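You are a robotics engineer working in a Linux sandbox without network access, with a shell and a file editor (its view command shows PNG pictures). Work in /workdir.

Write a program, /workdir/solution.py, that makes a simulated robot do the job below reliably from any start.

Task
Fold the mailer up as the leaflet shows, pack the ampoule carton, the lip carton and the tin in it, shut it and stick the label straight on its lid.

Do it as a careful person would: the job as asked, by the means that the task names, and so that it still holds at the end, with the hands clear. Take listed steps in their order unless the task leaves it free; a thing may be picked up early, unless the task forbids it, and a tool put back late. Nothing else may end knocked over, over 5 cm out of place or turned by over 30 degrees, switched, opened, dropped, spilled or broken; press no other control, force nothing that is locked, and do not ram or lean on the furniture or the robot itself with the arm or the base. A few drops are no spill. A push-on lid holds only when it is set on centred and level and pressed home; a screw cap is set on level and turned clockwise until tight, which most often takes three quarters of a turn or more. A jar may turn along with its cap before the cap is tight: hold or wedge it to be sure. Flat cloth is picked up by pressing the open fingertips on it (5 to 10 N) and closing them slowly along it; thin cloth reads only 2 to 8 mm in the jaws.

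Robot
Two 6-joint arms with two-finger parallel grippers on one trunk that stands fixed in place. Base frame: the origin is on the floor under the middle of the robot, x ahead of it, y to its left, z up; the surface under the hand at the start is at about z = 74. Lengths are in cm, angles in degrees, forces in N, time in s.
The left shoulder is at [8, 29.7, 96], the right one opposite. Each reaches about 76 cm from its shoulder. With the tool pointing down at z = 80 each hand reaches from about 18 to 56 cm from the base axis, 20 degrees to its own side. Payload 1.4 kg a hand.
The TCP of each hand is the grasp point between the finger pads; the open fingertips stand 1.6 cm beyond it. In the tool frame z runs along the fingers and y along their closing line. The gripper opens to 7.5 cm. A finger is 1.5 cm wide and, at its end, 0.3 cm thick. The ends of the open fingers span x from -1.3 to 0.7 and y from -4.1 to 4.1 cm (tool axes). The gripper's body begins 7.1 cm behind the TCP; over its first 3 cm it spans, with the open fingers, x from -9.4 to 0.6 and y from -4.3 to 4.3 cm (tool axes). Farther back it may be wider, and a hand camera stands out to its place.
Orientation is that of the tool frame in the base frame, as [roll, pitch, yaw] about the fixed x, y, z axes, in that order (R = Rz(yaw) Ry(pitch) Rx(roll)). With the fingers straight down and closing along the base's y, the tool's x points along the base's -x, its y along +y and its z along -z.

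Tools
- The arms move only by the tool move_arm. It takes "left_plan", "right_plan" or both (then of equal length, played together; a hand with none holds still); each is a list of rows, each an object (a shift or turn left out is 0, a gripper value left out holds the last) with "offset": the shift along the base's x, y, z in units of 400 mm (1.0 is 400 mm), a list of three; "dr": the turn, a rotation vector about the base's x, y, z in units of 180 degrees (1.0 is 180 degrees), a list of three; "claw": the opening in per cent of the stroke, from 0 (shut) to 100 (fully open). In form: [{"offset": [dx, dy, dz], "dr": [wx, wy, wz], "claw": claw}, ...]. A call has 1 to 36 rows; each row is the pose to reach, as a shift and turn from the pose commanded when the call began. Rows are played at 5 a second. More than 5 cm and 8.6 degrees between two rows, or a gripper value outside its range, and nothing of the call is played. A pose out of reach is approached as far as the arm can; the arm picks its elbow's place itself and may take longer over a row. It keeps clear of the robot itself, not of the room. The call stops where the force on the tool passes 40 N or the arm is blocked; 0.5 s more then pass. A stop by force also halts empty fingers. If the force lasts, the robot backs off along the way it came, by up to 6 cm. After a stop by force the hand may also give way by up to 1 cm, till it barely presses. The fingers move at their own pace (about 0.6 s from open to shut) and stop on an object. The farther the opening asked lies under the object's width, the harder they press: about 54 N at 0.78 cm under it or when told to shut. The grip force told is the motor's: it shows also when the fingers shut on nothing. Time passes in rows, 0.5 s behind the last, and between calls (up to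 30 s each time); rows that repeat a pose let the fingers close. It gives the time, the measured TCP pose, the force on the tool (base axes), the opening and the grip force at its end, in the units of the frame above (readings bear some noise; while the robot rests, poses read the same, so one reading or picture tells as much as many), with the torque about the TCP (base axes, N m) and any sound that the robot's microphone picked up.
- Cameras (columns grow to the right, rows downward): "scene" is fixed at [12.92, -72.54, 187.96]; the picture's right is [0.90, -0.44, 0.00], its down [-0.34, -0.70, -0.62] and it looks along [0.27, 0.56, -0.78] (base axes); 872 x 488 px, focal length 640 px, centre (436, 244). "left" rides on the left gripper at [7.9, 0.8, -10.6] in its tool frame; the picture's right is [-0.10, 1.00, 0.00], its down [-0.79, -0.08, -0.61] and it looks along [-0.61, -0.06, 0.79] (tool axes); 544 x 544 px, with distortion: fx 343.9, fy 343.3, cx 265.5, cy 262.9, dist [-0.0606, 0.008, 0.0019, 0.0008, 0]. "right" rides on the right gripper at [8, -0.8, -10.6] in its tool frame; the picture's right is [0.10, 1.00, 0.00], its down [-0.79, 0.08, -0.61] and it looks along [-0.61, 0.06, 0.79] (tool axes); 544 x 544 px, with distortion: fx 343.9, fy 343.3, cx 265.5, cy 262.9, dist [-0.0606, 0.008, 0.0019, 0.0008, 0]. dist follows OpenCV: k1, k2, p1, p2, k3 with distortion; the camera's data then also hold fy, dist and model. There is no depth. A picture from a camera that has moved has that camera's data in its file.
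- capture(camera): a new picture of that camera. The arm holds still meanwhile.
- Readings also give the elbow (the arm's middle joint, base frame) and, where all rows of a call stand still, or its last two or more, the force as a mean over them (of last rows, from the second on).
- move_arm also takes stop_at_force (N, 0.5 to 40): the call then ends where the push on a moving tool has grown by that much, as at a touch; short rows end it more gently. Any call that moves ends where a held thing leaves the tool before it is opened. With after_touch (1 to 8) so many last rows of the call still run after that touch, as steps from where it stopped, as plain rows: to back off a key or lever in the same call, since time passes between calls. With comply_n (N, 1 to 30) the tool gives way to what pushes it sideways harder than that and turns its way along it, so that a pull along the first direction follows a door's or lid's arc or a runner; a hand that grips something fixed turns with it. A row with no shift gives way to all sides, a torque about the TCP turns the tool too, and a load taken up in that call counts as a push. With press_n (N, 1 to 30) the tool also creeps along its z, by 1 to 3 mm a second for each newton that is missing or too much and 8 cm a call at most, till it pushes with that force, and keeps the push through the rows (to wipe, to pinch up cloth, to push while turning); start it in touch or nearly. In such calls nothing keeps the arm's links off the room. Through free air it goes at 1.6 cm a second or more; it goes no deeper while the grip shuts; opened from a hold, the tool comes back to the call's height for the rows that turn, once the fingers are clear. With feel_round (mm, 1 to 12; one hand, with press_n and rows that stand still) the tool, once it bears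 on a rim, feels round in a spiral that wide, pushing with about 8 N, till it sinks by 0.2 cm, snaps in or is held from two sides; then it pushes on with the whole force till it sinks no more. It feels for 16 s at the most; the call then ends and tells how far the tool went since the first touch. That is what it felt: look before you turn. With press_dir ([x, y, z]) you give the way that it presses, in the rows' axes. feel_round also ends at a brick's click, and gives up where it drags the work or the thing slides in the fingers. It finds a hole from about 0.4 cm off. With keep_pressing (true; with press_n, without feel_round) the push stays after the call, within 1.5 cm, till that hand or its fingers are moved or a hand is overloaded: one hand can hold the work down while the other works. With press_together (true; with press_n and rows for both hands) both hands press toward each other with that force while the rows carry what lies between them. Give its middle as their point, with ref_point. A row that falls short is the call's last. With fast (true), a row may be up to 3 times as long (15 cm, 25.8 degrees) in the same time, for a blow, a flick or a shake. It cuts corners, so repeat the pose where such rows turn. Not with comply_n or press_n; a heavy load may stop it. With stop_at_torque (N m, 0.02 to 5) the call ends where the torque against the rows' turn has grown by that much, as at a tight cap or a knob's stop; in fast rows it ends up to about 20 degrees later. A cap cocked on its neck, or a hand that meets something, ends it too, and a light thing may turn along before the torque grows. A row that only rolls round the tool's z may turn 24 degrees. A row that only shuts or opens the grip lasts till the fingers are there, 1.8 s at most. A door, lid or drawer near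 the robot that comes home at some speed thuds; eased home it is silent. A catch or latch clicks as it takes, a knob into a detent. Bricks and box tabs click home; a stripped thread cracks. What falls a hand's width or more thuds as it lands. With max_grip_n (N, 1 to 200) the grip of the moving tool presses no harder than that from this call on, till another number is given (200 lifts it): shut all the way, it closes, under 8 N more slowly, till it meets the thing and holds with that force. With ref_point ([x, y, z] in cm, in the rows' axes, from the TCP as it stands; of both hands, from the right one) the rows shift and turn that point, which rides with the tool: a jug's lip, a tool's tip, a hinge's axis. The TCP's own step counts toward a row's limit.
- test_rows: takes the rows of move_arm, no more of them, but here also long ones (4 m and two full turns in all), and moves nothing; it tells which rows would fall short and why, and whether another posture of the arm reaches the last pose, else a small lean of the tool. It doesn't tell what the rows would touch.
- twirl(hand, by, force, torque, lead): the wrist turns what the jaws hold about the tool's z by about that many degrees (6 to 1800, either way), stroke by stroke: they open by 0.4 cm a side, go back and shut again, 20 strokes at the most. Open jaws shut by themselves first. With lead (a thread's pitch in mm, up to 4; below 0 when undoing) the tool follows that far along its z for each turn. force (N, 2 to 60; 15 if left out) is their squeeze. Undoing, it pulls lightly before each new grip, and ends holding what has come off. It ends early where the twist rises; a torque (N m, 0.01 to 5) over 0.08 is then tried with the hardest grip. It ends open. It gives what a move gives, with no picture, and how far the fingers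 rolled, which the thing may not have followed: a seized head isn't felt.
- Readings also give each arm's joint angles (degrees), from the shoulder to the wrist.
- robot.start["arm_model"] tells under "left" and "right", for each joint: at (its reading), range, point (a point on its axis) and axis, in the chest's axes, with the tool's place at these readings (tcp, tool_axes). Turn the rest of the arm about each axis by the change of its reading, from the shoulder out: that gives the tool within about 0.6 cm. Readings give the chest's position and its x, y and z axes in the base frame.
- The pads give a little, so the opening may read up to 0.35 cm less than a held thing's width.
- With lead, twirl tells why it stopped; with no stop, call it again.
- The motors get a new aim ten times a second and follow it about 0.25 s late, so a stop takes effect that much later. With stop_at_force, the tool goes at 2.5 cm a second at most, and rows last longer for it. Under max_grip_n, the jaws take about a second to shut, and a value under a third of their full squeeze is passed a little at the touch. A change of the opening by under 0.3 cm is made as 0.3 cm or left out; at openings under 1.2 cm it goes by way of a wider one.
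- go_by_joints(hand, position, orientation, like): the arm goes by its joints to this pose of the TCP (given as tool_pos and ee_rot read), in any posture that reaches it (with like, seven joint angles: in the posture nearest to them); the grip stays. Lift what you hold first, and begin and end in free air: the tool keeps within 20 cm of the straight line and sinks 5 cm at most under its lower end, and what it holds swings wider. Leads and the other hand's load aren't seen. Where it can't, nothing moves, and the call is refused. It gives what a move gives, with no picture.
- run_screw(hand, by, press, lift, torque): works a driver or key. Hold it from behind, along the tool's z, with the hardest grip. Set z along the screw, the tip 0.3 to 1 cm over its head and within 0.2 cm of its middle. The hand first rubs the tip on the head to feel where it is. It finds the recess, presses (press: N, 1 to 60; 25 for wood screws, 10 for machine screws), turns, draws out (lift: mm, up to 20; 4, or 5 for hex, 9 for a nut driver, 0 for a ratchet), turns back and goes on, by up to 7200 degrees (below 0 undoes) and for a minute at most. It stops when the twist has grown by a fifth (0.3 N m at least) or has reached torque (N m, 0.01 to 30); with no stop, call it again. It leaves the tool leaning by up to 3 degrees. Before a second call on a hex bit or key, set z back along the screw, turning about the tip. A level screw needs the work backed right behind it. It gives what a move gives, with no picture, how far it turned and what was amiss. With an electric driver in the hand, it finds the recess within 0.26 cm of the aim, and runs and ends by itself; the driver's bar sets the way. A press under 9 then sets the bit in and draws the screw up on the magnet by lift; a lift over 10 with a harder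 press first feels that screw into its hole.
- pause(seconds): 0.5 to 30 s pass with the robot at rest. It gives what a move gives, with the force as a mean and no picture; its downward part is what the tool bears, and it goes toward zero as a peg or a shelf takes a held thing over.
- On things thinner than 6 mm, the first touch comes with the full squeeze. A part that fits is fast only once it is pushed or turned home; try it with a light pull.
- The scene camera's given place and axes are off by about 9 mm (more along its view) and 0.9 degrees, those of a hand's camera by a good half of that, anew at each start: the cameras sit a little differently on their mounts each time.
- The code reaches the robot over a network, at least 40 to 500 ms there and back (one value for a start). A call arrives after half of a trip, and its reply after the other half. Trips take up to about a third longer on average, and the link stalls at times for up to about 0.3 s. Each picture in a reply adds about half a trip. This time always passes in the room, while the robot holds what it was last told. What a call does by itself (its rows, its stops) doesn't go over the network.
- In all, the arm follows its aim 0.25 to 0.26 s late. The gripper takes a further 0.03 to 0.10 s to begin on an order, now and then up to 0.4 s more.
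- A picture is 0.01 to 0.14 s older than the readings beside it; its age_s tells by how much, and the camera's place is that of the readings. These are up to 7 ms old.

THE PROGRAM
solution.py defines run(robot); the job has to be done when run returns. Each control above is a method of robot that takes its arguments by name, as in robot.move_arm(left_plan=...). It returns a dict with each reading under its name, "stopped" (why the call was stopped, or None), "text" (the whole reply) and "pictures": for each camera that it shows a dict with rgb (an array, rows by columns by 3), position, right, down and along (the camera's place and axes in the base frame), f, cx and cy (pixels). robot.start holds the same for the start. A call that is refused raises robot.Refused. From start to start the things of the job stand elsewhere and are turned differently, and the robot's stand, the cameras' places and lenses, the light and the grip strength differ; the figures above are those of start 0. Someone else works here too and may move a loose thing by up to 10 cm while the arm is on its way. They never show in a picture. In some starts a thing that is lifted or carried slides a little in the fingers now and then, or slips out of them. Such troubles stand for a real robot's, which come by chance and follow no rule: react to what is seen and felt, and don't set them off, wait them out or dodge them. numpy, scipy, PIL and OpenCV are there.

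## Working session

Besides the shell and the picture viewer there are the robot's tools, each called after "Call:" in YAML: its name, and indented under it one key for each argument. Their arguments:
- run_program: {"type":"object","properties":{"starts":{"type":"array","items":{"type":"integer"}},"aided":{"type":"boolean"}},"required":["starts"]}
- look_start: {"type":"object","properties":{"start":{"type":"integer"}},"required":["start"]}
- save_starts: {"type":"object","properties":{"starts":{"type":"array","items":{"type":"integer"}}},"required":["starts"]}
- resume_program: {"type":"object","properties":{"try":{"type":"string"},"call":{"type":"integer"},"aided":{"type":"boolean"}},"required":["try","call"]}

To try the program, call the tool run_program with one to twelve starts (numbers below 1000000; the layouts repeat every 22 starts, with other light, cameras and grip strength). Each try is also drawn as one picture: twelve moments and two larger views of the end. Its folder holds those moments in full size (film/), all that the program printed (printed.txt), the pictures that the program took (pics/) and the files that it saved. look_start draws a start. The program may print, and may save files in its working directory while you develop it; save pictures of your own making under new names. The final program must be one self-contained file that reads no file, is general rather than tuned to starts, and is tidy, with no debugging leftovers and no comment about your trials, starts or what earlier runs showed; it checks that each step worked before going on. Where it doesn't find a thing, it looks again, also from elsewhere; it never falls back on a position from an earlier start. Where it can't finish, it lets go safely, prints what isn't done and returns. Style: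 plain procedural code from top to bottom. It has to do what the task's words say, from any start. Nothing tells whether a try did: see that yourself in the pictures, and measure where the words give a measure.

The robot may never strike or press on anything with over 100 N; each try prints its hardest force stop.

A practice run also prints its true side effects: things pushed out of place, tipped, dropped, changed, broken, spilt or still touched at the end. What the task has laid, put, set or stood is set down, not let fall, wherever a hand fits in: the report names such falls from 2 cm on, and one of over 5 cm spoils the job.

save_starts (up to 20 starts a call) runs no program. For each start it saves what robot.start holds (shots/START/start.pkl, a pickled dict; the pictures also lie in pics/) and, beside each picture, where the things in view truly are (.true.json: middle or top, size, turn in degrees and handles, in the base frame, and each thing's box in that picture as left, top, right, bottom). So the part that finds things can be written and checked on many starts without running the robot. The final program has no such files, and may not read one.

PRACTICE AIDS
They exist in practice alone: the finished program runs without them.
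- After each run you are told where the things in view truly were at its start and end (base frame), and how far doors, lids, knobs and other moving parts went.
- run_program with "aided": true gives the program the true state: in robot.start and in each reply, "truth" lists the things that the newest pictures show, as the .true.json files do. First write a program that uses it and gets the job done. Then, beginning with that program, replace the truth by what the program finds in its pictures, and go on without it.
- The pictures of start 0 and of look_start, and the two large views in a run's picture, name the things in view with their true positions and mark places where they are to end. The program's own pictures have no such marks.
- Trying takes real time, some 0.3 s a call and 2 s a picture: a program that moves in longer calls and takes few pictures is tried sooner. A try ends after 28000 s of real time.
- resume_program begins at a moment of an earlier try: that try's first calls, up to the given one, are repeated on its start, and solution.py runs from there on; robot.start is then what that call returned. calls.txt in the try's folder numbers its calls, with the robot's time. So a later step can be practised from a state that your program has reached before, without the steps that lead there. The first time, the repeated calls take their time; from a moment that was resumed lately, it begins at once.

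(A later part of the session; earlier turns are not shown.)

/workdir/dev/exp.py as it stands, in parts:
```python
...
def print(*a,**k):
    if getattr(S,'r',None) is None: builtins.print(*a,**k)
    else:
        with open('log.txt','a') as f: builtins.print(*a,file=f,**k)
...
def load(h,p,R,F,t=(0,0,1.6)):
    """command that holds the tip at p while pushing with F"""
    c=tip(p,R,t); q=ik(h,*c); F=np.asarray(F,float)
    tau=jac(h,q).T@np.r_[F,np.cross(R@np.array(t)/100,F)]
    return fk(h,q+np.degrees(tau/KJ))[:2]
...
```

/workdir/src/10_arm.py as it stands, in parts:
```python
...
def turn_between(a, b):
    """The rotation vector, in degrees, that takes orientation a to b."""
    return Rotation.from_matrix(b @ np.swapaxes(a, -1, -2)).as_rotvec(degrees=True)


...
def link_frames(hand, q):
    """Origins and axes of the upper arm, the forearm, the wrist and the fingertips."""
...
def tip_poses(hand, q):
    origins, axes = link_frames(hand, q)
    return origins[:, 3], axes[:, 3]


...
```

```bash
cd /workdir; for f in dev/aid.py dev/all.py dev/truthlook.py dev/vis.py dev/mk dev/lg dev/p4.py v/f6.py dev/sheet.py; do echo "## $f"; cat $f; done
```

```text
## dev/aid.py


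# ================================================================ development aids
import builtins, pickle, json, base64, sys, time
np.set_printoptions(precision=2, suppress=True, linewidth=200)
T = {}; QS = []
DRY = __name__ == '__main__'
def log(*a):
    if DRY: builtins.print(*a)
    else:
        with open('log.txt', 'a') as f: builtins.print(*a, file=f)
def note(r):
    for t in r.get('truth') or []: T[t['name']] = t
def short(n): return ''.join(w[0] if w not in ('wing', 'top') else w[0].upper() for w in n.split())
def angles(r):
    d = {t['name'].replace('mailer ', ''): t for t in r.get('truth') or []}
    m = d.get('mailer')
    return (f"{m['centre'][0]},{m['centre'][1]},{m['yaw']:.0f} t{m.get('tilt')} " if m else '') + ' '.join(short(n) + ':%.0f' % t['now'] for n, t in sorted(d.items()) if 'now' in t and abs(t['now']) > 1.5)
class Spy:
    def __init__(self, robot): self.r = robot; self.start = robot.start; self.n = 0; self.Refused = robot.Refused; self.looks = []
    def move_arm(self, **kw):
        r = self.r.move_arm(**kw); self.n += 1; note(r)
        extra = [l for l in r['text'].split('\n') if l and not l.startswith(('left_', 'right_', 'left joints allow', 'right joints allow', 'time_s', 'chest', 'truth', 'stops so'))]
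        if extra or r['stopped']: log('   TEXT', (r['stopped'] or '')[:75], [e[:150] for e in extra if not e.startswith('stopped')], r['left_ft_force'], r['right_ft_force'])
        return r
    def capture(self, camera):
        r = self.r.capture(camera=camera); self.n += 1; note(r)
        log(f'#{self.n + BASE} cap {camera[0]}', angles(r))
        self.looks.append(dict(call=self.n + BASE, camera=camera, truth=dict(T), fresh=[t['name'] for t in r.get('truth') or []], state=state(), reply={k: v for k, v in S.reply.items() if k not in ('pictures', 'truth')}))
        if not DRY: pickle.dump(self.looks, open('looks.pkl', 'wb'))
        return r
    def __getattr__(self, k): return getattr(self.r, k)
def state(): return pickle.loads(pickle.dumps({k: (v if k not in ('aim', 'sent') else {h: tuple(w) for h, w in v.items()}) for k, v in vars(S).items() if k not in ('robot', 'reply')}))
def checkpoint(name):
    log(f'== CHECKPOINT {name} call {S.robot.n + BASE} t={S.reply["time_s"]}')
    if not DRY: pickle.dump((S.robot.n + BASE, state(), T), open(f'cp_{name}.pkl', 'wb'))
def why(arm, cloud, other):
    c = arm.centres[:arm.real]; d, i = cloud.query(c); d = d - arm.radii; r, b = np.unravel_index(d.argmin(), d.shape)
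    loc = (cloud.data[i[r, b]] - placed(S.mailer, np.zeros(3))) @ about(Z, S.mailer[2])
    out = 'cloud %.1f ball %d row %d/%d at %s' % (d.min(), b, r, arm.real, loc.round(0))
    out += ' table %.1f' % (c[..., 2] - TABLE - arm.radii)[:, :len(ARM_BALLS)].min()
    out += ' beam %.1f' % (np.hypot(np.maximum(arm.centres[:, 5:, 0] - BEAM[0], 0), np.maximum(arm.centres[:, 5:, 2] - BEAM[1], 0)) - arm.radii[5:]).min()
    if other is not None: out += ' arm %.1f' % min((length(arm.centres[:, :, None] - o[None, None]) - arm.radii[:, None] - other.radii).min() for o in other.centres)
    return out
_move, _choose = move, choose
def move(plans, *a, **k):
    ok = _move(plans, *a, **k)
    if not DRY and ok:
        for h in plans: QS.append((h, loaded_joints(h, [S.aim[h]]), loaded_joints(h, [S.sent[h]])[0], S.lead[h], S.reply[h + '_joint angles'], S.aim[h].push))
        pickle.dump(QS, open('qs.pkl', 'wb'))
    f = sys._getframe(1); names = []
    while f and len(names) < 2:
        if f.f_code.co_name not in ('stroke', 'grip', 'together'): names.append(f'{f.f_code.co_name}:{f.f_lineno}')
        f = f.f_back
    if VERBOSE and not DRY and (VERBOSE > 1 or not names[0].startswith(('travel', 'let_go')) or not ok):
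        B = about(Z, S.mailer[2])
        for h, w in list(plans.items())[:1 if names[0].startswith(('lead_round', 'pinch_fold')) else 2]:
            f1 = lambda v: ' '.join('%.1f' % x for x in v)
            log(f'#{S.robot.n + BASE} {names[0].split(":")[0]} {h[0]} tip {f1(tip_on_mailer(h))} err {f1((reading(h).p - w[-1].p) @ B * (OUTWARD[h], 1, 1))} F {" ".join("%.0f" % x for x in np.array(S.reply[h + "_ft_force"]) @ B * (OUTWARD[h], 1, 1))} g{S.reply[h + "_finger_gap"]} |', angles(S.reply))
    return ok
def choose(hand, make, cloud, other, **choices):
    t = time.time(); c = _choose(hand, make, cloud, other, **choices); ways = make(**c); arm = swept(hand, ways)
    cost = trouble(hand, ways, cloud, other)
    if cost > 3 or (DRY and '-v' in sys.argv):
        log('  choose', sys._getframe(1).f_code.co_name, hand[0], {k: (v if np.ndim(v) < 2 else [i for i, x in enumerate(choices[k]) if x is v][0]) for k, v in c.items()},
            'cost %.1f margin %.0f q3 %.0f strain %.0f room %.1f (%.1fs)' % (cost, limit_margin(arm.q), arm.q[:, 2].min(), arm.strain, room_for(arm, cloud, other).min(), time.time() - t), why(arm, cloud, other) if room_for(arm, cloud, other).min() < 1 else '')
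    return c
_stroke = stroke
def stroke(hand, ways, *a, **k):
    if sys._getframe(1).f_code.co_name == 'travel':
        arm = swept(hand, [S.aim[hand]._replace(push=np.zeros(3)), *ways]); room = room_for(arm, obstacles(), standing(OTHER[hand])).min()
        if room < 1: log('  TRAVEL', hand, sys._getframe(2).f_code.co_name, 'room %.1f margin %.0f' % (room, limit_margin(arm.q)), why(arm, obstacles(), standing(OTHER[hand])))
    return _stroke(hand, ways, *a, **k)
def expect(**k):
    if DRY: S.folds.update({a.replace('_', ' '): b for a, b in k.items()})
def pose_of(t): return np.array([t['centre'][0], t['centre'][1], t['yaw']])
def from_truth():
    if DRY and hasattr(S, 'mailer') and S.goods: return
    S.mailer = pose_of(T['mailer'])
    S.folds.update({n[7:].replace('lid wing', 'wing'): t['now'] for n, t in T.items() if 'now' in t and n.startswith('mailer ')})
    for a, b in (('tray', 'goods tray'), ('feeder', 'label feeder'), ('label', 'label')):
        if b in T: S.places[a] = pose_of(T[b])
    if 'feeder' not in S.places: S.places['feeder'] = np.r_[placed(S.places['label'], (0, 4.3, 0))[:2], S.places['label'][2]]
    if 'tray' not in S.places: S.places['tray'] = np.array([T['tin']['centre'][0] + 3.2, T['tin']['centre'][1], -90])
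    for n, turn in (('ampoule carton', 90), ('lip carton', 0), ('tin', 0)):
        if n in T: S.goods[n] = pose_of(T[n]) + (0, 0, turn)
    S.edge = S.places['label'][0] - 21.5
class Dry:
    Refused = RuntimeError
    def __init__(self, start):
        self.start = pickle.load(open(f'/workdir/shots/{start}/start.pkl', 'rb')); self.time = 0; self.pics = 0
        self.start['truth'] = sum((json.load(open(f'/workdir/shots/{start}/pics/000_{c}.true.json'))['things'] for c in ('scene', 'left', 'right')), [])
        self.s = {k: v for k, v in self.start.items() if k != 'truth'}; self.s['text'] = ''
    def move_arm(self, **kw):
        for h in HANDS:
            for r in kw.get(h + '_plan', [])[-1:]:
                self.s[h + '_tool_pos'] = np.array(self.s[h + '_tool_pos']) + 40 * np.array(r['offset'])
                self.s[h + '_ee_rot'] = Rotation.from_matrix(turned(180 * np.array(r['dr'])) @ Rotation.from_euler('xyz', self.s[h + '_ee_rot'], degrees=True).as_matrix()).as_euler('xyz', degrees=True)
                self.s[h + '_finger_gap'] = r['claw'] * 0.075; n = len(kw[h + '_plan'])
        self.s['time_s'] = round(self.s['time_s'] + 0.8 + 0.2 * n, 1)
        return dict(self.s)
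    def capture(self, camera): return dict(self.s)
def begin(robot):
    global BASE
    S.robot = Spy(robot); S.reply = robot.start; note(robot.start)
    S.aim, S.sent, S.lead, S.folds, S.places = {}, {}, {}, {}, {}; S.clicks = 0; S.load = {h: NO_LOAD for h in HANDS}; S.goods = {}
    S.slip, S.twist = {h: np.zeros(3) for h in HANDS}, {h: np.eye(3) for h in HANDS}
    for h in HANDS: start_from_reading(h, robot.start[h + '_finger_gap'])
    if RESUME:
        BASE, st, t = pickle.loads(base64.b64decode(RESUME)); T.update(t)
        for k, v in st.items(): setattr(S, k, v if k not in ('aim', 'sent') else {h: Way(*w) for h, w in v.items()})
        if not DRY: note(robot.start)
        else:
            for h, w in S.sent.items(): robot.s.update({h + '_tool_pos': w.p - FINGERTIP * w.R[:, 2], h + '_ee_rot': Rotation.from_matrix(w.R).as_euler('xyz', degrees=True)})
BASE, VERBOSE, RESUME = 0, 1, None
## dev/all.py
def stage(name, f, *a, **k):
    if name in S.done: return
    f(*a); expect(**k); S.done.append(name); checkpoint(name)
    if name == LAST: raise Failed('last stage')
def run(robot):
    begin(robot); from_truth()
    if not RESUME: S.done = []
    try:
        stage('straight', lay_straight, max(S.edge + 14.5, 38))
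        stage('front', fold_front_wall)
        stage('rfe', fold_front_ear, 'right', right_front_ear=92)
        stage('lfe', fold_front_ear, 'left', left_front_ear=92)
        stage('near', lay_straight, max(S.edge + 4.5, 38))
        for h in ('right', 'left'):
            stage(h + 'flap', lift_side_flap, h, **{h + ' inner wall': 15, h + ' wall top': 15, h + ' outer wall': 8})
            stage(h + 'ear', fold_back_ear, h, **{h + ' back ear': 96})
        stage('box', roll_sides)
        stage('packed', pack_goods)
        stage('shut', lambda: shut_lid('left', fold_lid_flaps()))
        stage('label', stick_label)
        park('left'); find_mailer()
    except Failed as e:
        log('FAILED', e); print('FAILED', e)
LAST = None
## dev/truthlook.py
def look(hand):
    S.robot.capture(camera=hand); from_truth()
def find_mailer():
    S.robot.capture(camera='scene'); from_truth()
if DRY:
    def tip_on_mailer(hand): return (S.aim[hand].p - placed(S.mailer, np.zeros(3))) @ about(Z, S.mailer[2]) * (OUTWARD[hand], 1, 1)
## dev/vis.py
import glob, pickle, json, sys, time
exec(''.join(open(p).read() for p in sorted(glob.glob('/workdir/src/*.py'))))
from PIL import Image
np.set_printoptions(precision=2, suppress=True, linewidth=200)
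S.load = {h: NO_LOAD for h in HANDS}; S.mount = {h: np.zeros(3) for h in HANDS}; S.error = {c: np.zeros(6) for c in (*HANDS, 'scene')}
def log(*a): print(*a)
def short(n): return ''.join(w[0] if w not in ('wing', 'top') else w[0].upper() for w in n.split())
def load_picture(path):
    d = json.load(open(path[:-4] + '.json')); d['rgb'] = np.array(Image.open(path).convert('RGB')); return d
def truth_state(T):
    m = T['mailer']; folds = {n[7:].replace('lid wing', 'wing'): t['now'] for n, t in T.items() if 'now' in t}
    return np.r_[np.zeros(6), m['centre'][:2], m['yaw'], [folds.get(n, 0) for n in NAMES[1:]]]
def looks(run):
    d = glob.glob(f'/workdir/runs/{run}*')[0]; L = pickle.load(open(d + '/looks.pkl', 'rb'))
    files = sorted(glob.glob(d + '/pics/*.png'), key=lambda f: int(f.split('/')[-1].split('_')[0]))[-len(L):]
    for l, f in zip(L, files):
        assert f.endswith(l['camera'] + '.png'), f
        l['file'] = f
    return L
def open_look(l):
    d = load_picture(l['file']); S.reply = dict(l['reply'])
    if 'left_ee_rot' not in S.reply:
        st = pickle.load(open('/workdir/shots/%d/start.pkl' % (int(l['file'].split('start')[1].split('/')[0]) % 22), 'rb'))
        for h in HANDS:
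            w = Way(*l['state']['aim'][h]); p, R = w.p - FINGERTIP * w.R[:, 2], w.R
            if h == l['camera']:
                ax = lambda d: Rotation.from_matrix(np.column_stack([d['right'], d['down'], d['along']])).as_matrix()
                R0 = Rotation.from_euler('xyz', st[h + '_ee_rot'], degrees=True).as_matrix(); d0 = st['pictures'][h]
                R = ax(d) @ ax(d0).T @ R0; p = np.array(d['position']) - R @ R0.T @ (d0['position'] - np.array(st[h + '_tool_pos']))
            S.reply.update({h + '_tool_pos': p, h + '_ee_rot': Rotation.from_matrix(R).as_euler('xyz', degrees=True), h + '_finger_gap': w.gap})
    v = view_of(l['camera'], d); add_card_marks(v); return v
def open_shot(k, camera):
    S.reply = pickle.load(open(f'/workdir/shots/{k}/start.pkl', 'rb'))
    T = {t['name']: t for c in ('scene', 'left', 'right') for t in json.load(open(f'/workdir/shots/{k}/pics/000_{c}.true.json'))['things']}
    v = view_of(camera, S.reply['pictures'][camera]); add_card_marks(v); return v, T
def draw(view, state, text='', zoom=1):
    im = np.clip(view.rgb[..., ::-1] * 1.3, 0, 255).astype(np.uint8).copy()
    im = cv2.resize(im, None, fx=zoom, fy=zoom)
    for p in view.edges: cv2.circle(im, tuple(np.round((p + .5) * zoom - .5).astype(int)), 0, (0, 255, 255), -1)
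    if state is not None:
        for p in visible_rim(view, state)[0]: cv2.circle(im, tuple(np.round((p + .5) * zoom - .5).astype(int)), 1, (255, 120, 0), -1)
    if view.camera != 'scene': im = im[::-1, ::-1].copy()
    cv2.putText(im, text, (4, 22), 0, 0.7, (0, 255, 0), 2)
    return im
def sheet(ims, cols, scale=1.0, out='/workdir/v/a.png'):
    ims = [cv2.resize(i, (int(544 * scale), int(544 * scale * i.shape[0] / i.shape[1])), interpolation=cv2.INTER_AREA) for i in ims]
    h = max(i.shape[0] for i in ims); ims = [np.pad(i, ((0, h - i.shape[0]), (0, 0), (0, 0))) for i in ims]
    ims += [ims[0] * 0] * (-len(ims) % cols)
    cv2.imwrite(out, np.vstack([np.hstack(ims[k:k + cols]) for k in range(0, len(ims), cols)]))
## dev/mk
#!/usr/bin/env python3
"""mk TEST [-r cp.pkl] [-d starts...] [-u]: builds solution.py from src + dev aids, and dry-runs it"""
import sys,glob,base64,subprocess,os
os.chdir('/workdir'); a=sys.argv[1:]
parts=sorted(glob.glob('src/*.py'))+['dev/aid.py']+([] if '-u' in a else ['dev/truthlook.py'])+[a[0]]
s=''.join(open(p).read() for p in parts)
if '-r' in a: s+='RESUME = %r\n'%base64.b64encode(open(a[a.index('-r')+1],'rb').read())
s+='''if DRY:
    run(Dry(int(sys.argv[1]))); print('dry ok', S.reply['time_s'], 's', S.robot.n, 'calls', len(S.robot.looks), 'looks')
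'''
open('solution.py','w').write(s); compile(s,'solution.py','exec')
if '-d' in a:
    for k in a[a.index('-d')+1:]:
        if not k.isdigit(): break
        r=subprocess.run(['python3','solution.py',k]+(['-v'] if '-v' in a else []),capture_output=True,text=True)
        print('--- start',k); print('\n'.join(l for l in r.stdout.split('\n') if l and ' cap ' not in l and 'CHECKP' not in l)+r.stderr[-600:])
## dev/lg
#!/bin/bash
# lg [run-number-or-dir] [grep pattern]
cd /workdir; if [ -z "$1" ] || [ "$1" = - ]; then d=$(ls -d runs/* | tail -1); else d=$(ls -d runs/$1* | tail -1); fi; echo $d; grep -E "${2:-.}" $d/log.txt | cut -c1-200; cat $d/printed.txt | tail -8
## dev/p4.py
def run(robot):
    global VERBOSE
    VERBOSE = 0
    begin(robot); from_truth(); S.mailer = np.array([S.mailer[0], S.mailer[1], -90])
    P = [((8, -2, 14), (0, 0, 0, 0)), ((5, -12, 9), (0, 11, 0, 90)), ((5, -8, 12), (35, 10, 0, 90)), ((5, -8, 12), (10, 0, 0, 90)), ((20, 0, 12), (0, 8, 0, 0)),
         ((20, 0, 12), (45, 10, 0, 0)), ((12, 0, 16), (60, 25, 0, 0)), ((10, 0, 10), (0, 28, 0, 0)), ((10, 8, 10), (0, 0, 0, 0)), ((10, 3, 14), (0, 50, 0, 0)),
         ((3, 0, 9), (25, 10, -30, 0)), ((3, 0, 9), (25, 10, 30, 0)), ((5, 4, 18), (55, 0, 0, 90)), ((8, -2, 14), (0, 0, 0, 0))]
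    for h in HANDS:
        for p, a in P:
            w = at(h, p, tool(*a), 7.5)
            if limit_margin(joints_of(h, [w])) < 2: continue
            try: travel(h, w, settle=2)
            except Failed as e: log(e); continue
            S.robot.capture(camera=h)
        travel(h, parked(h, 7.5)._replace(p=np.array([28, -40 * OUTWARD[h], 100])))
## v/f6.py
exec(open('/workdir/dev/vis.py').read())
out={}
for run in ('063','064','065'):
    L=looks(run); k=int(L[0]['file'].split('start')[1].split('/')[0])
    for h in HANDS:
        S.mount[h]=np.zeros(3); S.error[h]=np.zeros(6)
        ms=[m for m in (mount_error(open_look(l)) for l in L if l['camera']==h) if m is not None]
        S.mount[h]=np.median(ms,0); print(run,k,h,'mount',S.mount[h],np.std(ms,0)); rows=[]
        for l in L:
            if l['camera']!=h: continue
            v=open_look(l); s=truth_state(l['truth']); f=fitted(v,s,s,np.r_[[1]*3,[4]*3,0.02,0.02,0.1,[0.1]*(len(s)-9)])
            r=reading(h); rows.append((np.array(l['reply'][h+'_joint angles']),joints_of(h,[r])[0],f.state[:6],f.doubt[:6],r.R,np.array(l['state']['lead'][h])))
            if k==9: print(f.state[:6],'tool',f.state[3:6]@r.R,'sup %.0f stray %.2f'%(f.support,f.stray),np.round(rows[-1][1]).astype(int))
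        out[k,h]=rows
pickle.dump(out,open('v/err.pkl','wb'))
## dev/sheet.py
import sys, cv2, numpy as np, os
# usage: sheet.py out cols scale files...   (hand pictures are turned upright)
out,cols,sc=sys.argv[1],int(sys.argv[2]),float(sys.argv[3]); ims=[]
for f in sys.argv[4:]:
    im=cv2.imread(f)
    if im.shape[0]==im.shape[1] and '/pics/' in f: im=im[::-1,::-1].copy()
    im=cv2.resize(im,None,fx=sc,fy=sc,interpolation=cv2.INTER_AREA if sc<1 else cv2.INTER_CUBIC)
    cv2.putText(im,os.path.basename(f)[:-4],(4,14),0,0.5,(0,255,255),1); ims.append(im)
rows=[]
for k in range(0,len(ims),cols):
    g=ims[k:k+cols]; H=max(i.shape[0] for i in g)
    rows.append(np.hstack([np.pad(i,((0,H-i.shape[0]),(0,0),(0,0))) for i in g]))
W=max(r.shape[1] for r in rows)
cv2.imwrite(out,np.vstack([np.pad(r,((0,0),(0,W-r.shape[1]),(0,0))) for r in rows]))
```

```bash
cd /workdir; sed -i "s/('063','064','065')/('063_start9','063_start8','063_start19')/" v/f6.py; time python3 v/f6.py 2>&1 | cut -c1-170
```

```text
063_start9 9 left mount [ 0.31 -0.34 -0.11] [0.02 0.02 0.02]
[ 0.19 -0.37 -0.17  0.32 -3.05  0.9 ] tool [-0.3  -3.05 -0.93] sup 512 stray 0.01 [ 32  19 101  61  90  32]
[-0.33 -0.85 -0.1  -1.65 -2.73  0.8 ] tool [-2.73 -1.46 -1.12] sup 243 stray 0.01 [ 78 -11 138  51 101 -12]
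[ 0.   -0.32  0.35 -0.79 -2.32  1.53] tool [-2.77 -0.78 -0.07] sup 339 stray 0.00 [ 45 -46 151  41  74 -37]
[-0.02 -0.58  0.08 -0.53 -2.95  1.17] tool [-3.09 -0.52 -0.71] sup 398 stray 0.02 [ 55 -16 133  56  85 -35]
[ 0.18 -0.07  0.19  1.3  -2.88  1.  ] tool [-1.43 -2.87 -0.84] sup 294 stray 0.11 [  2 -13 130  55  91   1]
[-0.25  0.23 -0.38  2.23 -1.15 -0.19] tool [-2.04 -0.72  1.29] sup 502 stray 0.17 [-31   5 128  64  48 -33]
[ 0.05 -0.31  0.37 -0.8  -2.86  1.09] tool [ 0.18 -2.89 -1.28] sup 447 stray 0.04 [ 41   6 129  22 107  37]
[ 0.1  -0.24 -0.06  0.67 -3.12  0.99] tool [-0.67 -3.13 -0.94] sup 418 stray 0.01 [26 40 80 60 89 26]
[-0.27 -0.38  0.66 -1.14 -2.69  1.29] tool [-0.25 -2.71 -1.68] sup 260 stray 0.15 [ 46  -3 140   4 122  33]
[ 0.02 -0.13 -0.04  0.74 -2.52  1.15] tool [-1.91 -2.13  0.08] sup 618 stray 0.01 [ 32  27 106  35  65   7]
[ 0.12 -0.08  0.38 -0.24 -2.51  1.39] tool [ 1.39 -2.44 -0.63] sup 464 stray 0.04 [ 37  10 131  12  90  70]
[-0.24 -0.16  0.18  0.97 -1.71  0.71] tool [-1.58  0.97  0.97] sup 426 stray 0.02 [ 20   9 115  30  40 -58]
063_start9 9 right mount [ 0.64 -0.08 -0.08] [0.02 0.04 0.03]
[-0.56  1.51 -0.14  3.66 -4.32 -0.04] tool [-3.68 -4.31  0.11] sup 508 stray 0.02 [38 24 95 61 91 38]
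[-1.5   2.03 -0.1   5.09 -2.08 -0.35] tool [ 1.47 -5.12  1.42] sup 465 stray 0.03 [ 66  16 115  45 101 -18]
[-1.08  1.33  1.46  4.18 -3.65  0.37] tool [ 2.24 -4.8  -1.68] sup 358 stray 0.11 [ 45  -6 139  16  74 -30]
[-1.02  1.86  0.18  4.59 -3.17 -0.42] tool [ 2.63 -4.93 -0.18] sup 439 stray 0.01 [ 52  15 109  49  83 -31]
[-0.24  1.03  0.44  1.69 -5.88 -0.03] tool [-2.4  -5.62  0.15] sup 396 stray 0.06 [ 17  10 115  47  91  24]
[-0.62 -0.13  0.42 -0.68 -6.24 -0.32] tool [-0.58 -4.56 -4.29] sup 503 stray 0.06 [ -8  14 126  34  44   6]
[-1.36  0.    1.25  0.19 -6.01  0.09] tool [-2.65 -2.56 -4.76] sup 368 stray 0.08 [  4  -2 150 -15  40  47]
[-0.76  1.46  0.85  3.72 -4.22 -0.18] tool [-3.68 -3.86  1.79] sup 485 stray 0.04 [ 40   7 126  25 106  42]
[-0.37  1.2   0.11  2.04 -4.83 -0.5 ] tool [-2.63 -4.54  0.42] sup 409 stray 0.03 [25 43 72 65 89 32]
[-0.85  0.82  1.29  4.22 -3.95  1.31] tool [-4.23 -3.5   2.25] sup 285 stray 0.18 [ 44  -3 137   5 120  39]
[-0.65  1.05  0.43  2.68 -4.9  -0.2 ] tool [-0.86 -5.05 -2.25] sup 498 stray 0.03 [ 31  30 101  39  65  12]
[-0.91  0.97  1.32  3.22 -4.2   0.14] tool [-5.16 -1.17 -0.21] sup 514 stray 0.05 [ 37  11 129  12  89  76]
[-0.53  0.72  0.96  2.71 -4.74  0.58] tool [ 1.97 -2.92 -4.21] sup 247 stray 0.07 [ 21  12 110  32  40 -50]
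[-0.38  1.34 -0.09  3.34 -4.48 -0.3 ] tool [-3.87 -4.04  0.19] sup 608 stray 0.02 [35 23 94 63 89 42]
063_start8 8 left mount [ 0.06 -0.29  0.18] [0.03 0.02 0.02]
063_start8 8 right mount [ 0.12  0.04 -0.04] [0.05 0.02 0.03]
063_start19 19 left mount [ 0.09  0.55 -0.17] [0.02 0.03 0.03]
063_start19 19 right mount [-0.31  0.38  0.59] [0.03 0.02 0.05]
real	0m14.812s
user	0m27.585s
sys	0m1.360s
```

```bash
cd /workdir; cat > v/f7.py <<'E'
exec(open('/workdir/dev/vis.py').read())
out=pickle.load(open('v/err.pkl','rb'))
def jac(h,q):
    p,R=tip_poses(h,q[None]); P,RR=tip_poses(h,q+0.01*np.eye(6))
    return np.c_[(P-p)/0.01,turn_between(R,RR)/0.01].T
for (k,h),rows in out.items():
    W=np.r_[[1/0.15]*3,[1/0.3]*3]
    for name in ('q','q+tool','q+sag','q+base','q+lead'):
        A=[];b=[];pr=[]
        for ja,q,e,d,R,lead in rows:
            J=jac(h,q); cols=[J]; pr=[3]*6
            if 'tool' in name: cols.append(np.block([[R,0*R],[0*R,R]])); pr+=[0.3]*3+[0.7]*3
            if 'base' in name: cols.append(np.eye(6)); pr+=[0.5]*3+[0.7]*3
            if 'sag' in name:
                o,ax=link_frames(h,q[None]); c=o[0,3]-R@[4.4,0,10]
                Jc=J[:3]+np.cross(np.radians(J[3:].T),c-o[0,3]).T
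                cols.append(J*(-Jc[2]/np.radians(1)/30)); pr+=[3]*6
            if 'lead' in name: cols.append(J*lead); pr+=[1]*6
            A.append(np.hstack(cols)); b.append(e)
        w=np.concatenate([1/np.hypot(1/W,r[3]) for r in rows]); A=np.vstack(A); b=np.concatenate(b)
        x=np.linalg.solve((A.T*w**2)@A+np.diag(np.array(pr,float)**-2),(A.T*w**2)@b)
        r=(b-A@x).reshape(-1,6)
        print(k,h[0],name.ljust(7),'rms',np.sqrt((r**2).mean(0)),'x',x)
E
python3 v/f7.py | cut -c1-190
```

```text
9 l q       rms [0.26 0.24 0.26 0.34 0.47 0.21] x [ 0.97 -1.51  1.65 -2.45  1.83  1.6 ]
9 l q+tool  rms [0.19 0.2  0.22 0.42 0.39 0.22] x [ 0.88 -1.18  2.04 -2.99  1.55  1.46 -0.12 -0.09 -0.31 -0.37 -0.3  -0.04]
9 l q+sag   rms [0.25 0.22 0.16 0.46 0.39 0.19] x [ 0.99 -2.74  1.56 -2.4   1.84  1.65 -0.    1.11  0.04  1.38 -0.13  0.  ]
9 l q+base  rms [0.09 0.12 0.08 0.16 0.17 0.15] x [ 0.19 -0.17  0.63 -2.37  1.29  1.25 -0.61 -0.07  0.25  0.33 -0.77 -0.16]
9 l q+lead  rms [0.26 0.25 0.25 0.35 0.39 0.19] x [ 1.02 -1.37  1.39 -2.53  1.84  1.64  0.04 -0.15 -0.3  -0.14  0.15  0.12]
9 r q       rms [0.39 0.58 0.4  0.57 0.74 0.48] x [ 1.77 -4.47  5.27 -6.59 -0.01  1.74]
9 r q+tool  rms [0.39 0.45 0.35 0.57 0.79 0.42] x [ 1.72 -3.44  5.47 -7.36 -0.73  1.55 -0.16 -0.01 -0.68  0.69 -0.83  0.09]
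9 r q+sag   rms [0.33 0.53 0.27 0.84 0.57 0.39] x [ 1.76 -8.47  4.29 -6.45 -0.21  1.76  0.    3.48  1.16  0.08  4.98  0.  ]
9 r q+base  rms [0.12 0.17 0.14 0.28 0.22 0.35] x [ 0.18 -0.94  1.27 -6.02 -0.78  0.13 -2.02 -0.13  0.27 -0.59 -0.31 -0.36]
9 r q+lead  rms [0.36 0.55 0.35 0.68 0.68 0.47] x [ 1.78 -4.66  5.45 -6.64  0.09  1.69  0.12  0.11 -0.37 -0.36 -0.45 -0.18]
8 l q       rms [0.2  0.21 0.18 0.41 0.27 0.23] x [-0.4  -1.81  2.03 -2.17 -1.1   1.46]
8 l q+tool  rms [0.14 0.12 0.17 0.28 0.27 0.2 ] x [-0.27 -1.41  2.44 -3.06 -0.8   1.55 -0.12 -0.14 -0.35  0.31  0.13 -0.03]
8 l q+sag   rms [0.18 0.21 0.13 0.43 0.2  0.24] x [-0.38 -3.01  1.34 -2.09 -1.09  1.52  0.    1.1   0.76 -0.22  0.17 -0.  ]
8 l q+base  rms [0.14 0.13 0.08 0.28 0.18 0.2 ] x [-0.13 -0.59  0.94 -1.95 -1.27  1.88 -0.28  0.39  0.14  0.14 -0.7  -0.  ]
8 l q+lead  rms [0.18 0.21 0.18 0.38 0.27 0.21] x [-0.43 -1.83  1.97 -2.08 -1.12  1.38  0.1   0.03 -0.1   0.15  0.09  0.15]
8 r q       rms [0.18 0.23 0.18 0.49 0.45 0.23] x [ 1.19  0.56 -0.64  0.18  2.55 -4.19]
8 r q+tool  rms [0.19 0.21 0.13 0.46 0.31 0.19] x [ 0.8   0.44 -0.69  0.22  2.18 -4.25  0.13  0.16  0.12  0.45  0.08 -0.3 ]
8 r q+sag   rms [0.18 0.23 0.14 0.43 0.52 0.23] x [ 1.2   1.03 -1.67  0.15  2.59 -4.18 -0.   -0.39  1.17  0.16 -1.07  0.  ]
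8 r q+base  rms [0.08 0.14 0.08 0.19 0.19 0.15] x [ 0.28 -0.44  0.93 -0.13  1.6  -4.9   0.35  0.71  0.04 -0.7  -0.58 -0.11]
8 r q+lead  rms [0.16 0.21 0.17 0.47 0.45 0.24] x [ 1.18  0.6  -0.68  0.18  2.53 -4.24 -0.19 -0.04  0.1   0.07 -0.07 -0.11]
19 l q       rms [0.1  0.13 0.09 0.23 0.25 0.16] x [ 0.76 -0.52  0.63 -0.71  1.74  0.15]
19 l q+tool  rms [0.1  0.1  0.08 0.22 0.22 0.16] x [ 0.64 -0.57  0.94 -1.02  1.67  0.09 -0.07 -0.11 -0.08 -0.1   0.13  0.04]
19 l q+sag   rms [0.08 0.13 0.07 0.22 0.23 0.16] x [ 0.77 -1.21  0.23 -0.75  1.75  0.17  0.    0.56  0.43  0.87  0.12  0.  ]
19 l q+base  rms [0.11 0.12 0.07 0.18 0.24 0.18] x [ 0.73 -0.07  0.57 -0.78  1.51  0.09  0.03  0.03  0.23  0.13 -0.4   0.1 ]
19 l q+lead  rms [0.1  0.11 0.09 0.22 0.21 0.12] x [ 0.76 -0.49  0.61 -0.7   1.73  0.13 -0.11 -0.06 -0.05 -0.09 -0.03  0.04]
19 r q       rms [0.22 0.26 0.22 0.43 0.57 0.3 ] x [ 0.11 -2.63  3.93 -4.21 -1.34  4.41]
19 r q+tool  rms [0.22 0.22 0.22 0.39 0.54 0.25] x [ 0.19 -2.15  3.57 -3.94 -1.11  4.24 -0.04  0.06 -0.19 -0.44 -0.36  0.21]
19 r q+sag   rms [0.19 0.24 0.16 0.53 0.46 0.3 ] x [ 0.11 -4.72  3.38 -4.1  -1.37  4.42 -0.    1.54  0.66 -0.91  1.43  0.  ]
19 r q+base  rms [0.1  0.13 0.14 0.27 0.39 0.23] x [-0.64 -0.57  1.25 -3.25 -2.24  3.93 -0.87 -0.25  0.2  -0.45 -0.84 -0.02]
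19 r q+lead  rms [0.2  0.25 0.2  0.49 0.53 0.32] x [ 0.11 -2.7   4.04 -4.29 -1.29  4.41 -0.   -0.02 -0.22 -0.11 -0.12 -0.01]
```

```bash
cd /workdir; cat > v/f7.py <<'E'
exec(open('/workdir/dev/vis.py').read())
out=pickle.load(open('v/err.pkl','rb'))
def jac(h,q):
    p,R=tip_poses(h,q[None]); P,RR=tip_poses(h,q+0.01*np.eye(6))
    return np.c_[(P-p)/0.01,turn_between(R,RR)/0.01].T
for name in ('shift','base','shift+cam','shift+sag','shift+sag+cam','shift+sag+cam+lead', 'shift+cam+gain'):
  rs=[]; xs=[]
  for (k,h),rows in out.items():
        W=np.r_[[1/0.1]*3,[1/0.2]*3]
        A=[];b=[];pr=[]
        for ja,q,e,d,R,lead in rows:
            J=jac(h,q); cols=[J]; pr=[1,1,1.5,4,3,4]
            if 'shift' in name: cols.append(np.eye(6)[:,:3]); pr+=[1.2]*3
            if 'base' in name: cols.append(np.eye(6)); pr+=[1.2]*3+[0.7]*3
            if 'cam' in name: cols.append(np.block([[R,0*R],[0*R,R]])); pr+=[0.1]*3+[0.5]*3
            if 'sag' in name:
                o,ax=link_frames(h,q[None]); c=o[0,3]-R@[4.4,0,10]
                Jc=J[:3]+np.cross(np.radians(J[3:].T),c-o[0,3]).T
                cols.append((J*(-Jc[2]/np.radians(1)/30))[:,1:5]); pr+=[2]*4
            if 'lead' in name: cols.append(J*lead); pr+=[0.3]*6
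            if 'gain' in name: cols.append(J*(q-[30,15,115,45,90,0])/45); pr+=[0.5]*6
            A.append(np.hstack(cols)); b.append(e)
        w=[1/np.hypot(1/W,r[3]) for r in rows]
        def solve(idx):
            a=np.vstack([A[i] for i in idx]); ww=np.concatenate([w[i] for i in idx])
            return np.linalg.solve((a.T*ww**2)@a+np.diag(np.array(pr,float)**-2),(a.T*ww**2)@np.concatenate([b[i] for i in idx]))
        n=len(rows); rs+=[b[i]-A[i]@solve([j for j in range(n) if j!=i]) for i in range(n)]; xs.append(solve(range(n)))
  print(name,'LOO rms',np.sqrt((np.array(rs)**2).mean(0)))
  if name in('shift+sag+cam','shift+cam'): print(np.array(xs))
E
python3 v/f7.py | cut -c1-190
```

```text
shift LOO rms [0.13 0.17 0.13 0.34 0.36 0.3 ]
base LOO rms [0.12 0.15 0.11 0.26 0.28 0.25]
shift+cam LOO rms [0.12 0.16 0.13 0.31 0.32 0.3 ]
[[ 0.17 -0.34  0.97 -2.83  1.69  0.97 -0.74 -0.12  0.27 -0.06 -0.04 -0.02 -0.1  -0.12  0.07]
 [-0.18 -0.51  1.2  -6.2  -0.41  0.06 -2.29  0.08  0.43 -0.04  0.04 -0.05  0.19 -0.22 -0.07]
 [-0.23 -0.68  1.45 -2.88 -0.8   1.74 -0.43  0.3   0.26 -0.02 -0.06 -0.02  0.27  0.16  0.09]
 [ 0.07 -0.64  1.05 -0.21  2.16 -4.91  0.21  0.89 -0.07  0.02  0.11 -0.07  0.23  0.04 -0.3 ]
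 [ 0.56 -0.43  0.83 -1.02  1.66  0.12 -0.06 -0.05  0.08 -0.05 -0.07 -0.03 -0.08  0.14  0.14]
 [-0.71 -0.3   1.04 -3.43 -1.11  3.79 -1.2  -0.09  0.3   0.03  0.09 -0.01 -0.58 -0.13 -0.11]]
shift+sag LOO rms [0.13 0.17 0.14 0.37 0.35 0.3 ]
shift+sag+cam LOO rms [0.12 0.17 0.13 0.32 0.3  0.3 ]
[[ 0.16 -0.79  0.57 -2.85  1.78  0.98 -0.72 -0.17  0.3  -0.05 -0.05 -0.01 -0.   -0.08  0.08  0.35  0.56  0.32 -0.26]
 [-0.16 -0.96  0.4  -6.33 -0.39  0.09 -2.26  0.09  0.52 -0.04  0.04 -0.03  0.16 -0.21 -0.08  0.39  1.17 -0.43  0.46]
 [-0.18 -1.1   0.7  -2.97 -0.69  1.79 -0.43  0.31  0.26 -0.01 -0.06 -0.02  0.28  0.2   0.08  0.39  0.86  0.11 -0.92]
 [ 0.06 -0.83  0.28 -0.2   2.21 -4.9   0.19  0.87 -0.08  0.03  0.12 -0.05  0.22  0.09 -0.31  0.16  0.82  0.26 -0.46]
 [ 0.56 -0.82  0.24 -0.92  1.74  0.14 -0.09 -0.05  0.02 -0.04 -0.08 -0.02 -0.03  0.17  0.15  0.29  0.52  0.51 -0.27]
 [-0.72 -0.84  0.6  -3.42 -1.1   3.8  -1.21 -0.09  0.3   0.04  0.1   0.   -0.59 -0.11 -0.13  0.39  0.5   0.07 -0.09]]
shift+sag+cam+lead LOO rms [0.11 0.15 0.14 0.33 0.33 0.3 ]
shift+cam+gain LOO rms [0.12 0.16 0.12 0.33 0.31 0.31]
```

```bash
cd /workdir; python3 dev/sheet.py v/a.png 3 0.62 shots/{2,6,10,11,15,20}/pics/000_scene.png; python3 dev/sheet.py v/b.png 6 0.5 shots/{2,6,10,11,15,20}/pics/000_left.png shots/{2,6,10,11,15,20}/pics/000_right.png
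python3 - <<'E'
import json,pickle
for k in range(22):
    T={t['name']:t for c in ('scene','left','right') for t in json.load(open(f'shots/{k}/pics/000_{c}.true.json'))['things']}
    st=pickle.load(open(f'shots/{k}/start.pkl','rb'))
    f=lambda n:('%5.1f %5.1f %4.0f'%(*T[n]['centre'][:2],T[n]['yaw'])) if n in T else ' '*16
    print('%2d'%k,'M',f('mailer'),'T',f('goods tray'),'L',f('label'),'F',f('label feeder'),[round(x) for x in st['left_tool_pos']],[round(x) for x in st['right_tool_pos']],[round(x) for x in st['pictures']['scene']['position']])
print(set(T))
E
```

```text
 0 M  41.0   0.2  -74 T  52.0  38.5  -90 L  50.7 -33.2 -111 F  54.7 -34.8 -111 [29, 26, 98] [30, -41, 95] [13, -73, 188]
 1 M  40.7  -3.7  -99 T  47.0  28.5  -90 L  47.0 -42.6  -90 F  51.3 -42.6  -90 [24, 48, 96] [28, -44, 98] [17, 2, 183]
 2 M  33.9  -6.2  -92 T                  L  41.7 -43.3  -69 F                  [28, 19, 102] [26, -8, 100] [12, 1, 216]
 3 M  33.4  -3.6  -97 T  39.3  30.9   90 L  41.6 -39.6  -84 F                  [24, 49, 99] [26, -7, 100] [-57, -73, 206]
 4 M  38.0   5.7  -65 T  47.3  38.9  -92 L  47.1 -34.2  -70 F  51.2 -32.8  -70 [31, 33, 101] [30, -39, 95] [6, -35, 168]
 5 M  44.5  -6.1  -65 T  51.7  28.7  -90 L  51.3 -42.8  -88 F  55.6 -42.6  -88 [25, 48, 95] [27, -45, 96] [33, -56, 169]
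 6 M  49.0 -19.3  -46 T                  L  56.7 -49.5  -88 F                  [28, 43, 96] [29, -16, 98] [26, -66, 163]
 7 M  46.5   5.7 -103 T  52.0  38.5  -90 L  51.3 -34.9  -87 F  55.6 -34.6  -87 [35, 27, 96] [30, -40, 95] [32, -48, 166]
 8 M  34.8   1.2 -107 T  42.5  38.3  -85 L  41.4 -33.4  -70 F                  [36, 34, 96] [27, -2, 96] [-53, -71, 209]
 9 M  32.8   0.9  -99 T                  L  42.1 -36.4  -92 F                  [33, 22, 99] [27, -2, 96] [45, -73, 150]
10 M  41.5  10.0  138 T  42.2  43.2  -87 L  41.8 -27.6  -81 F  46.1 -27.0  -81 [33, 31, 101] [31, -37, 95] [24, -25, 176]
11 M  47.5   4.0  141 T  41.2  38.0  147 L  47.3 -34.1  -83 F  51.5 -33.5  -83 [30, 26, 103] [30, -40, 99] [29, -54, 162]
12 M  47.5   3.6  -51 T                  L  55.8 -28.7  -79 F                  [21, 52, 100] [27, -5, 96] [21, -68, 140]
13 M  39.2  -7.3  -85 T                  L  46.1 -43.4  -93 F                  [29, 16, 101] [33, -8, 96] [0, -121, 202]
14 M  34.9  -8.5 -114 T  42.0  23.5  -90 L  42.3 -46.7 -100 F                  [30, 15, 98] [30, -14, 96] [21, -83, 146]
15 M  39.1  -0.8 -144 T  42.0  33.5  -90 L  41.0 -38.1  -79 F  45.2 -37.3  -79 [30, 25, 99] [29, -42, 95] [19, -3, 182]
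16 M  41.1  -0.4  -86 T  45.2  33.6   88 L  45.7 -34.3  -93 F  50.0 -34.5  -93 [23, 50, 96] [29, -42, 95] [28, -13, 183]
17 M  39.3  -9.8  -70 T                  L  47.2 -43.5 -115 F                  [26, 47, 99] [32, -9, 96] [20, -69, 156]
18 M  38.3   7.3  -58 T  43.9  39.8   98 L  47.0 -36.0  -71 F  51.0 -34.6  -71 [20, 52, 100] [30, -39, 95] [-38, -56, 175]
19 M  38.8   5.8 -109 T                  L  46.3 -35.6  -87 F                  [24, 60, 96] [27, -5, 96] [40, -65, 161]
20 M  47.5   1.1    9 T  47.0  43.5  -90 L  45.9 -29.1  -95 F                  [20, 52, 101] [27, -4, 99] [12, -57, 149]
21 M  47.3   1.8  -95 T                  L  56.9 -31.7  -93 F                  [30, 26, 100] [27, -7, 98] [25, -67, 138]
{'mailer left outer wall', 'mailer left wall top', 'mailer left front ear', 'mailer front wall', 'mailer right inner wall', 'mailer right outer wall', 'mailer right wall top', 'mailer', 'mailer right back ear', 'mailer inside', 'lip carton', 'label', 'mailer left inner wall', 'mailer right front ear', 'tin', 'ampoule carton'}
```

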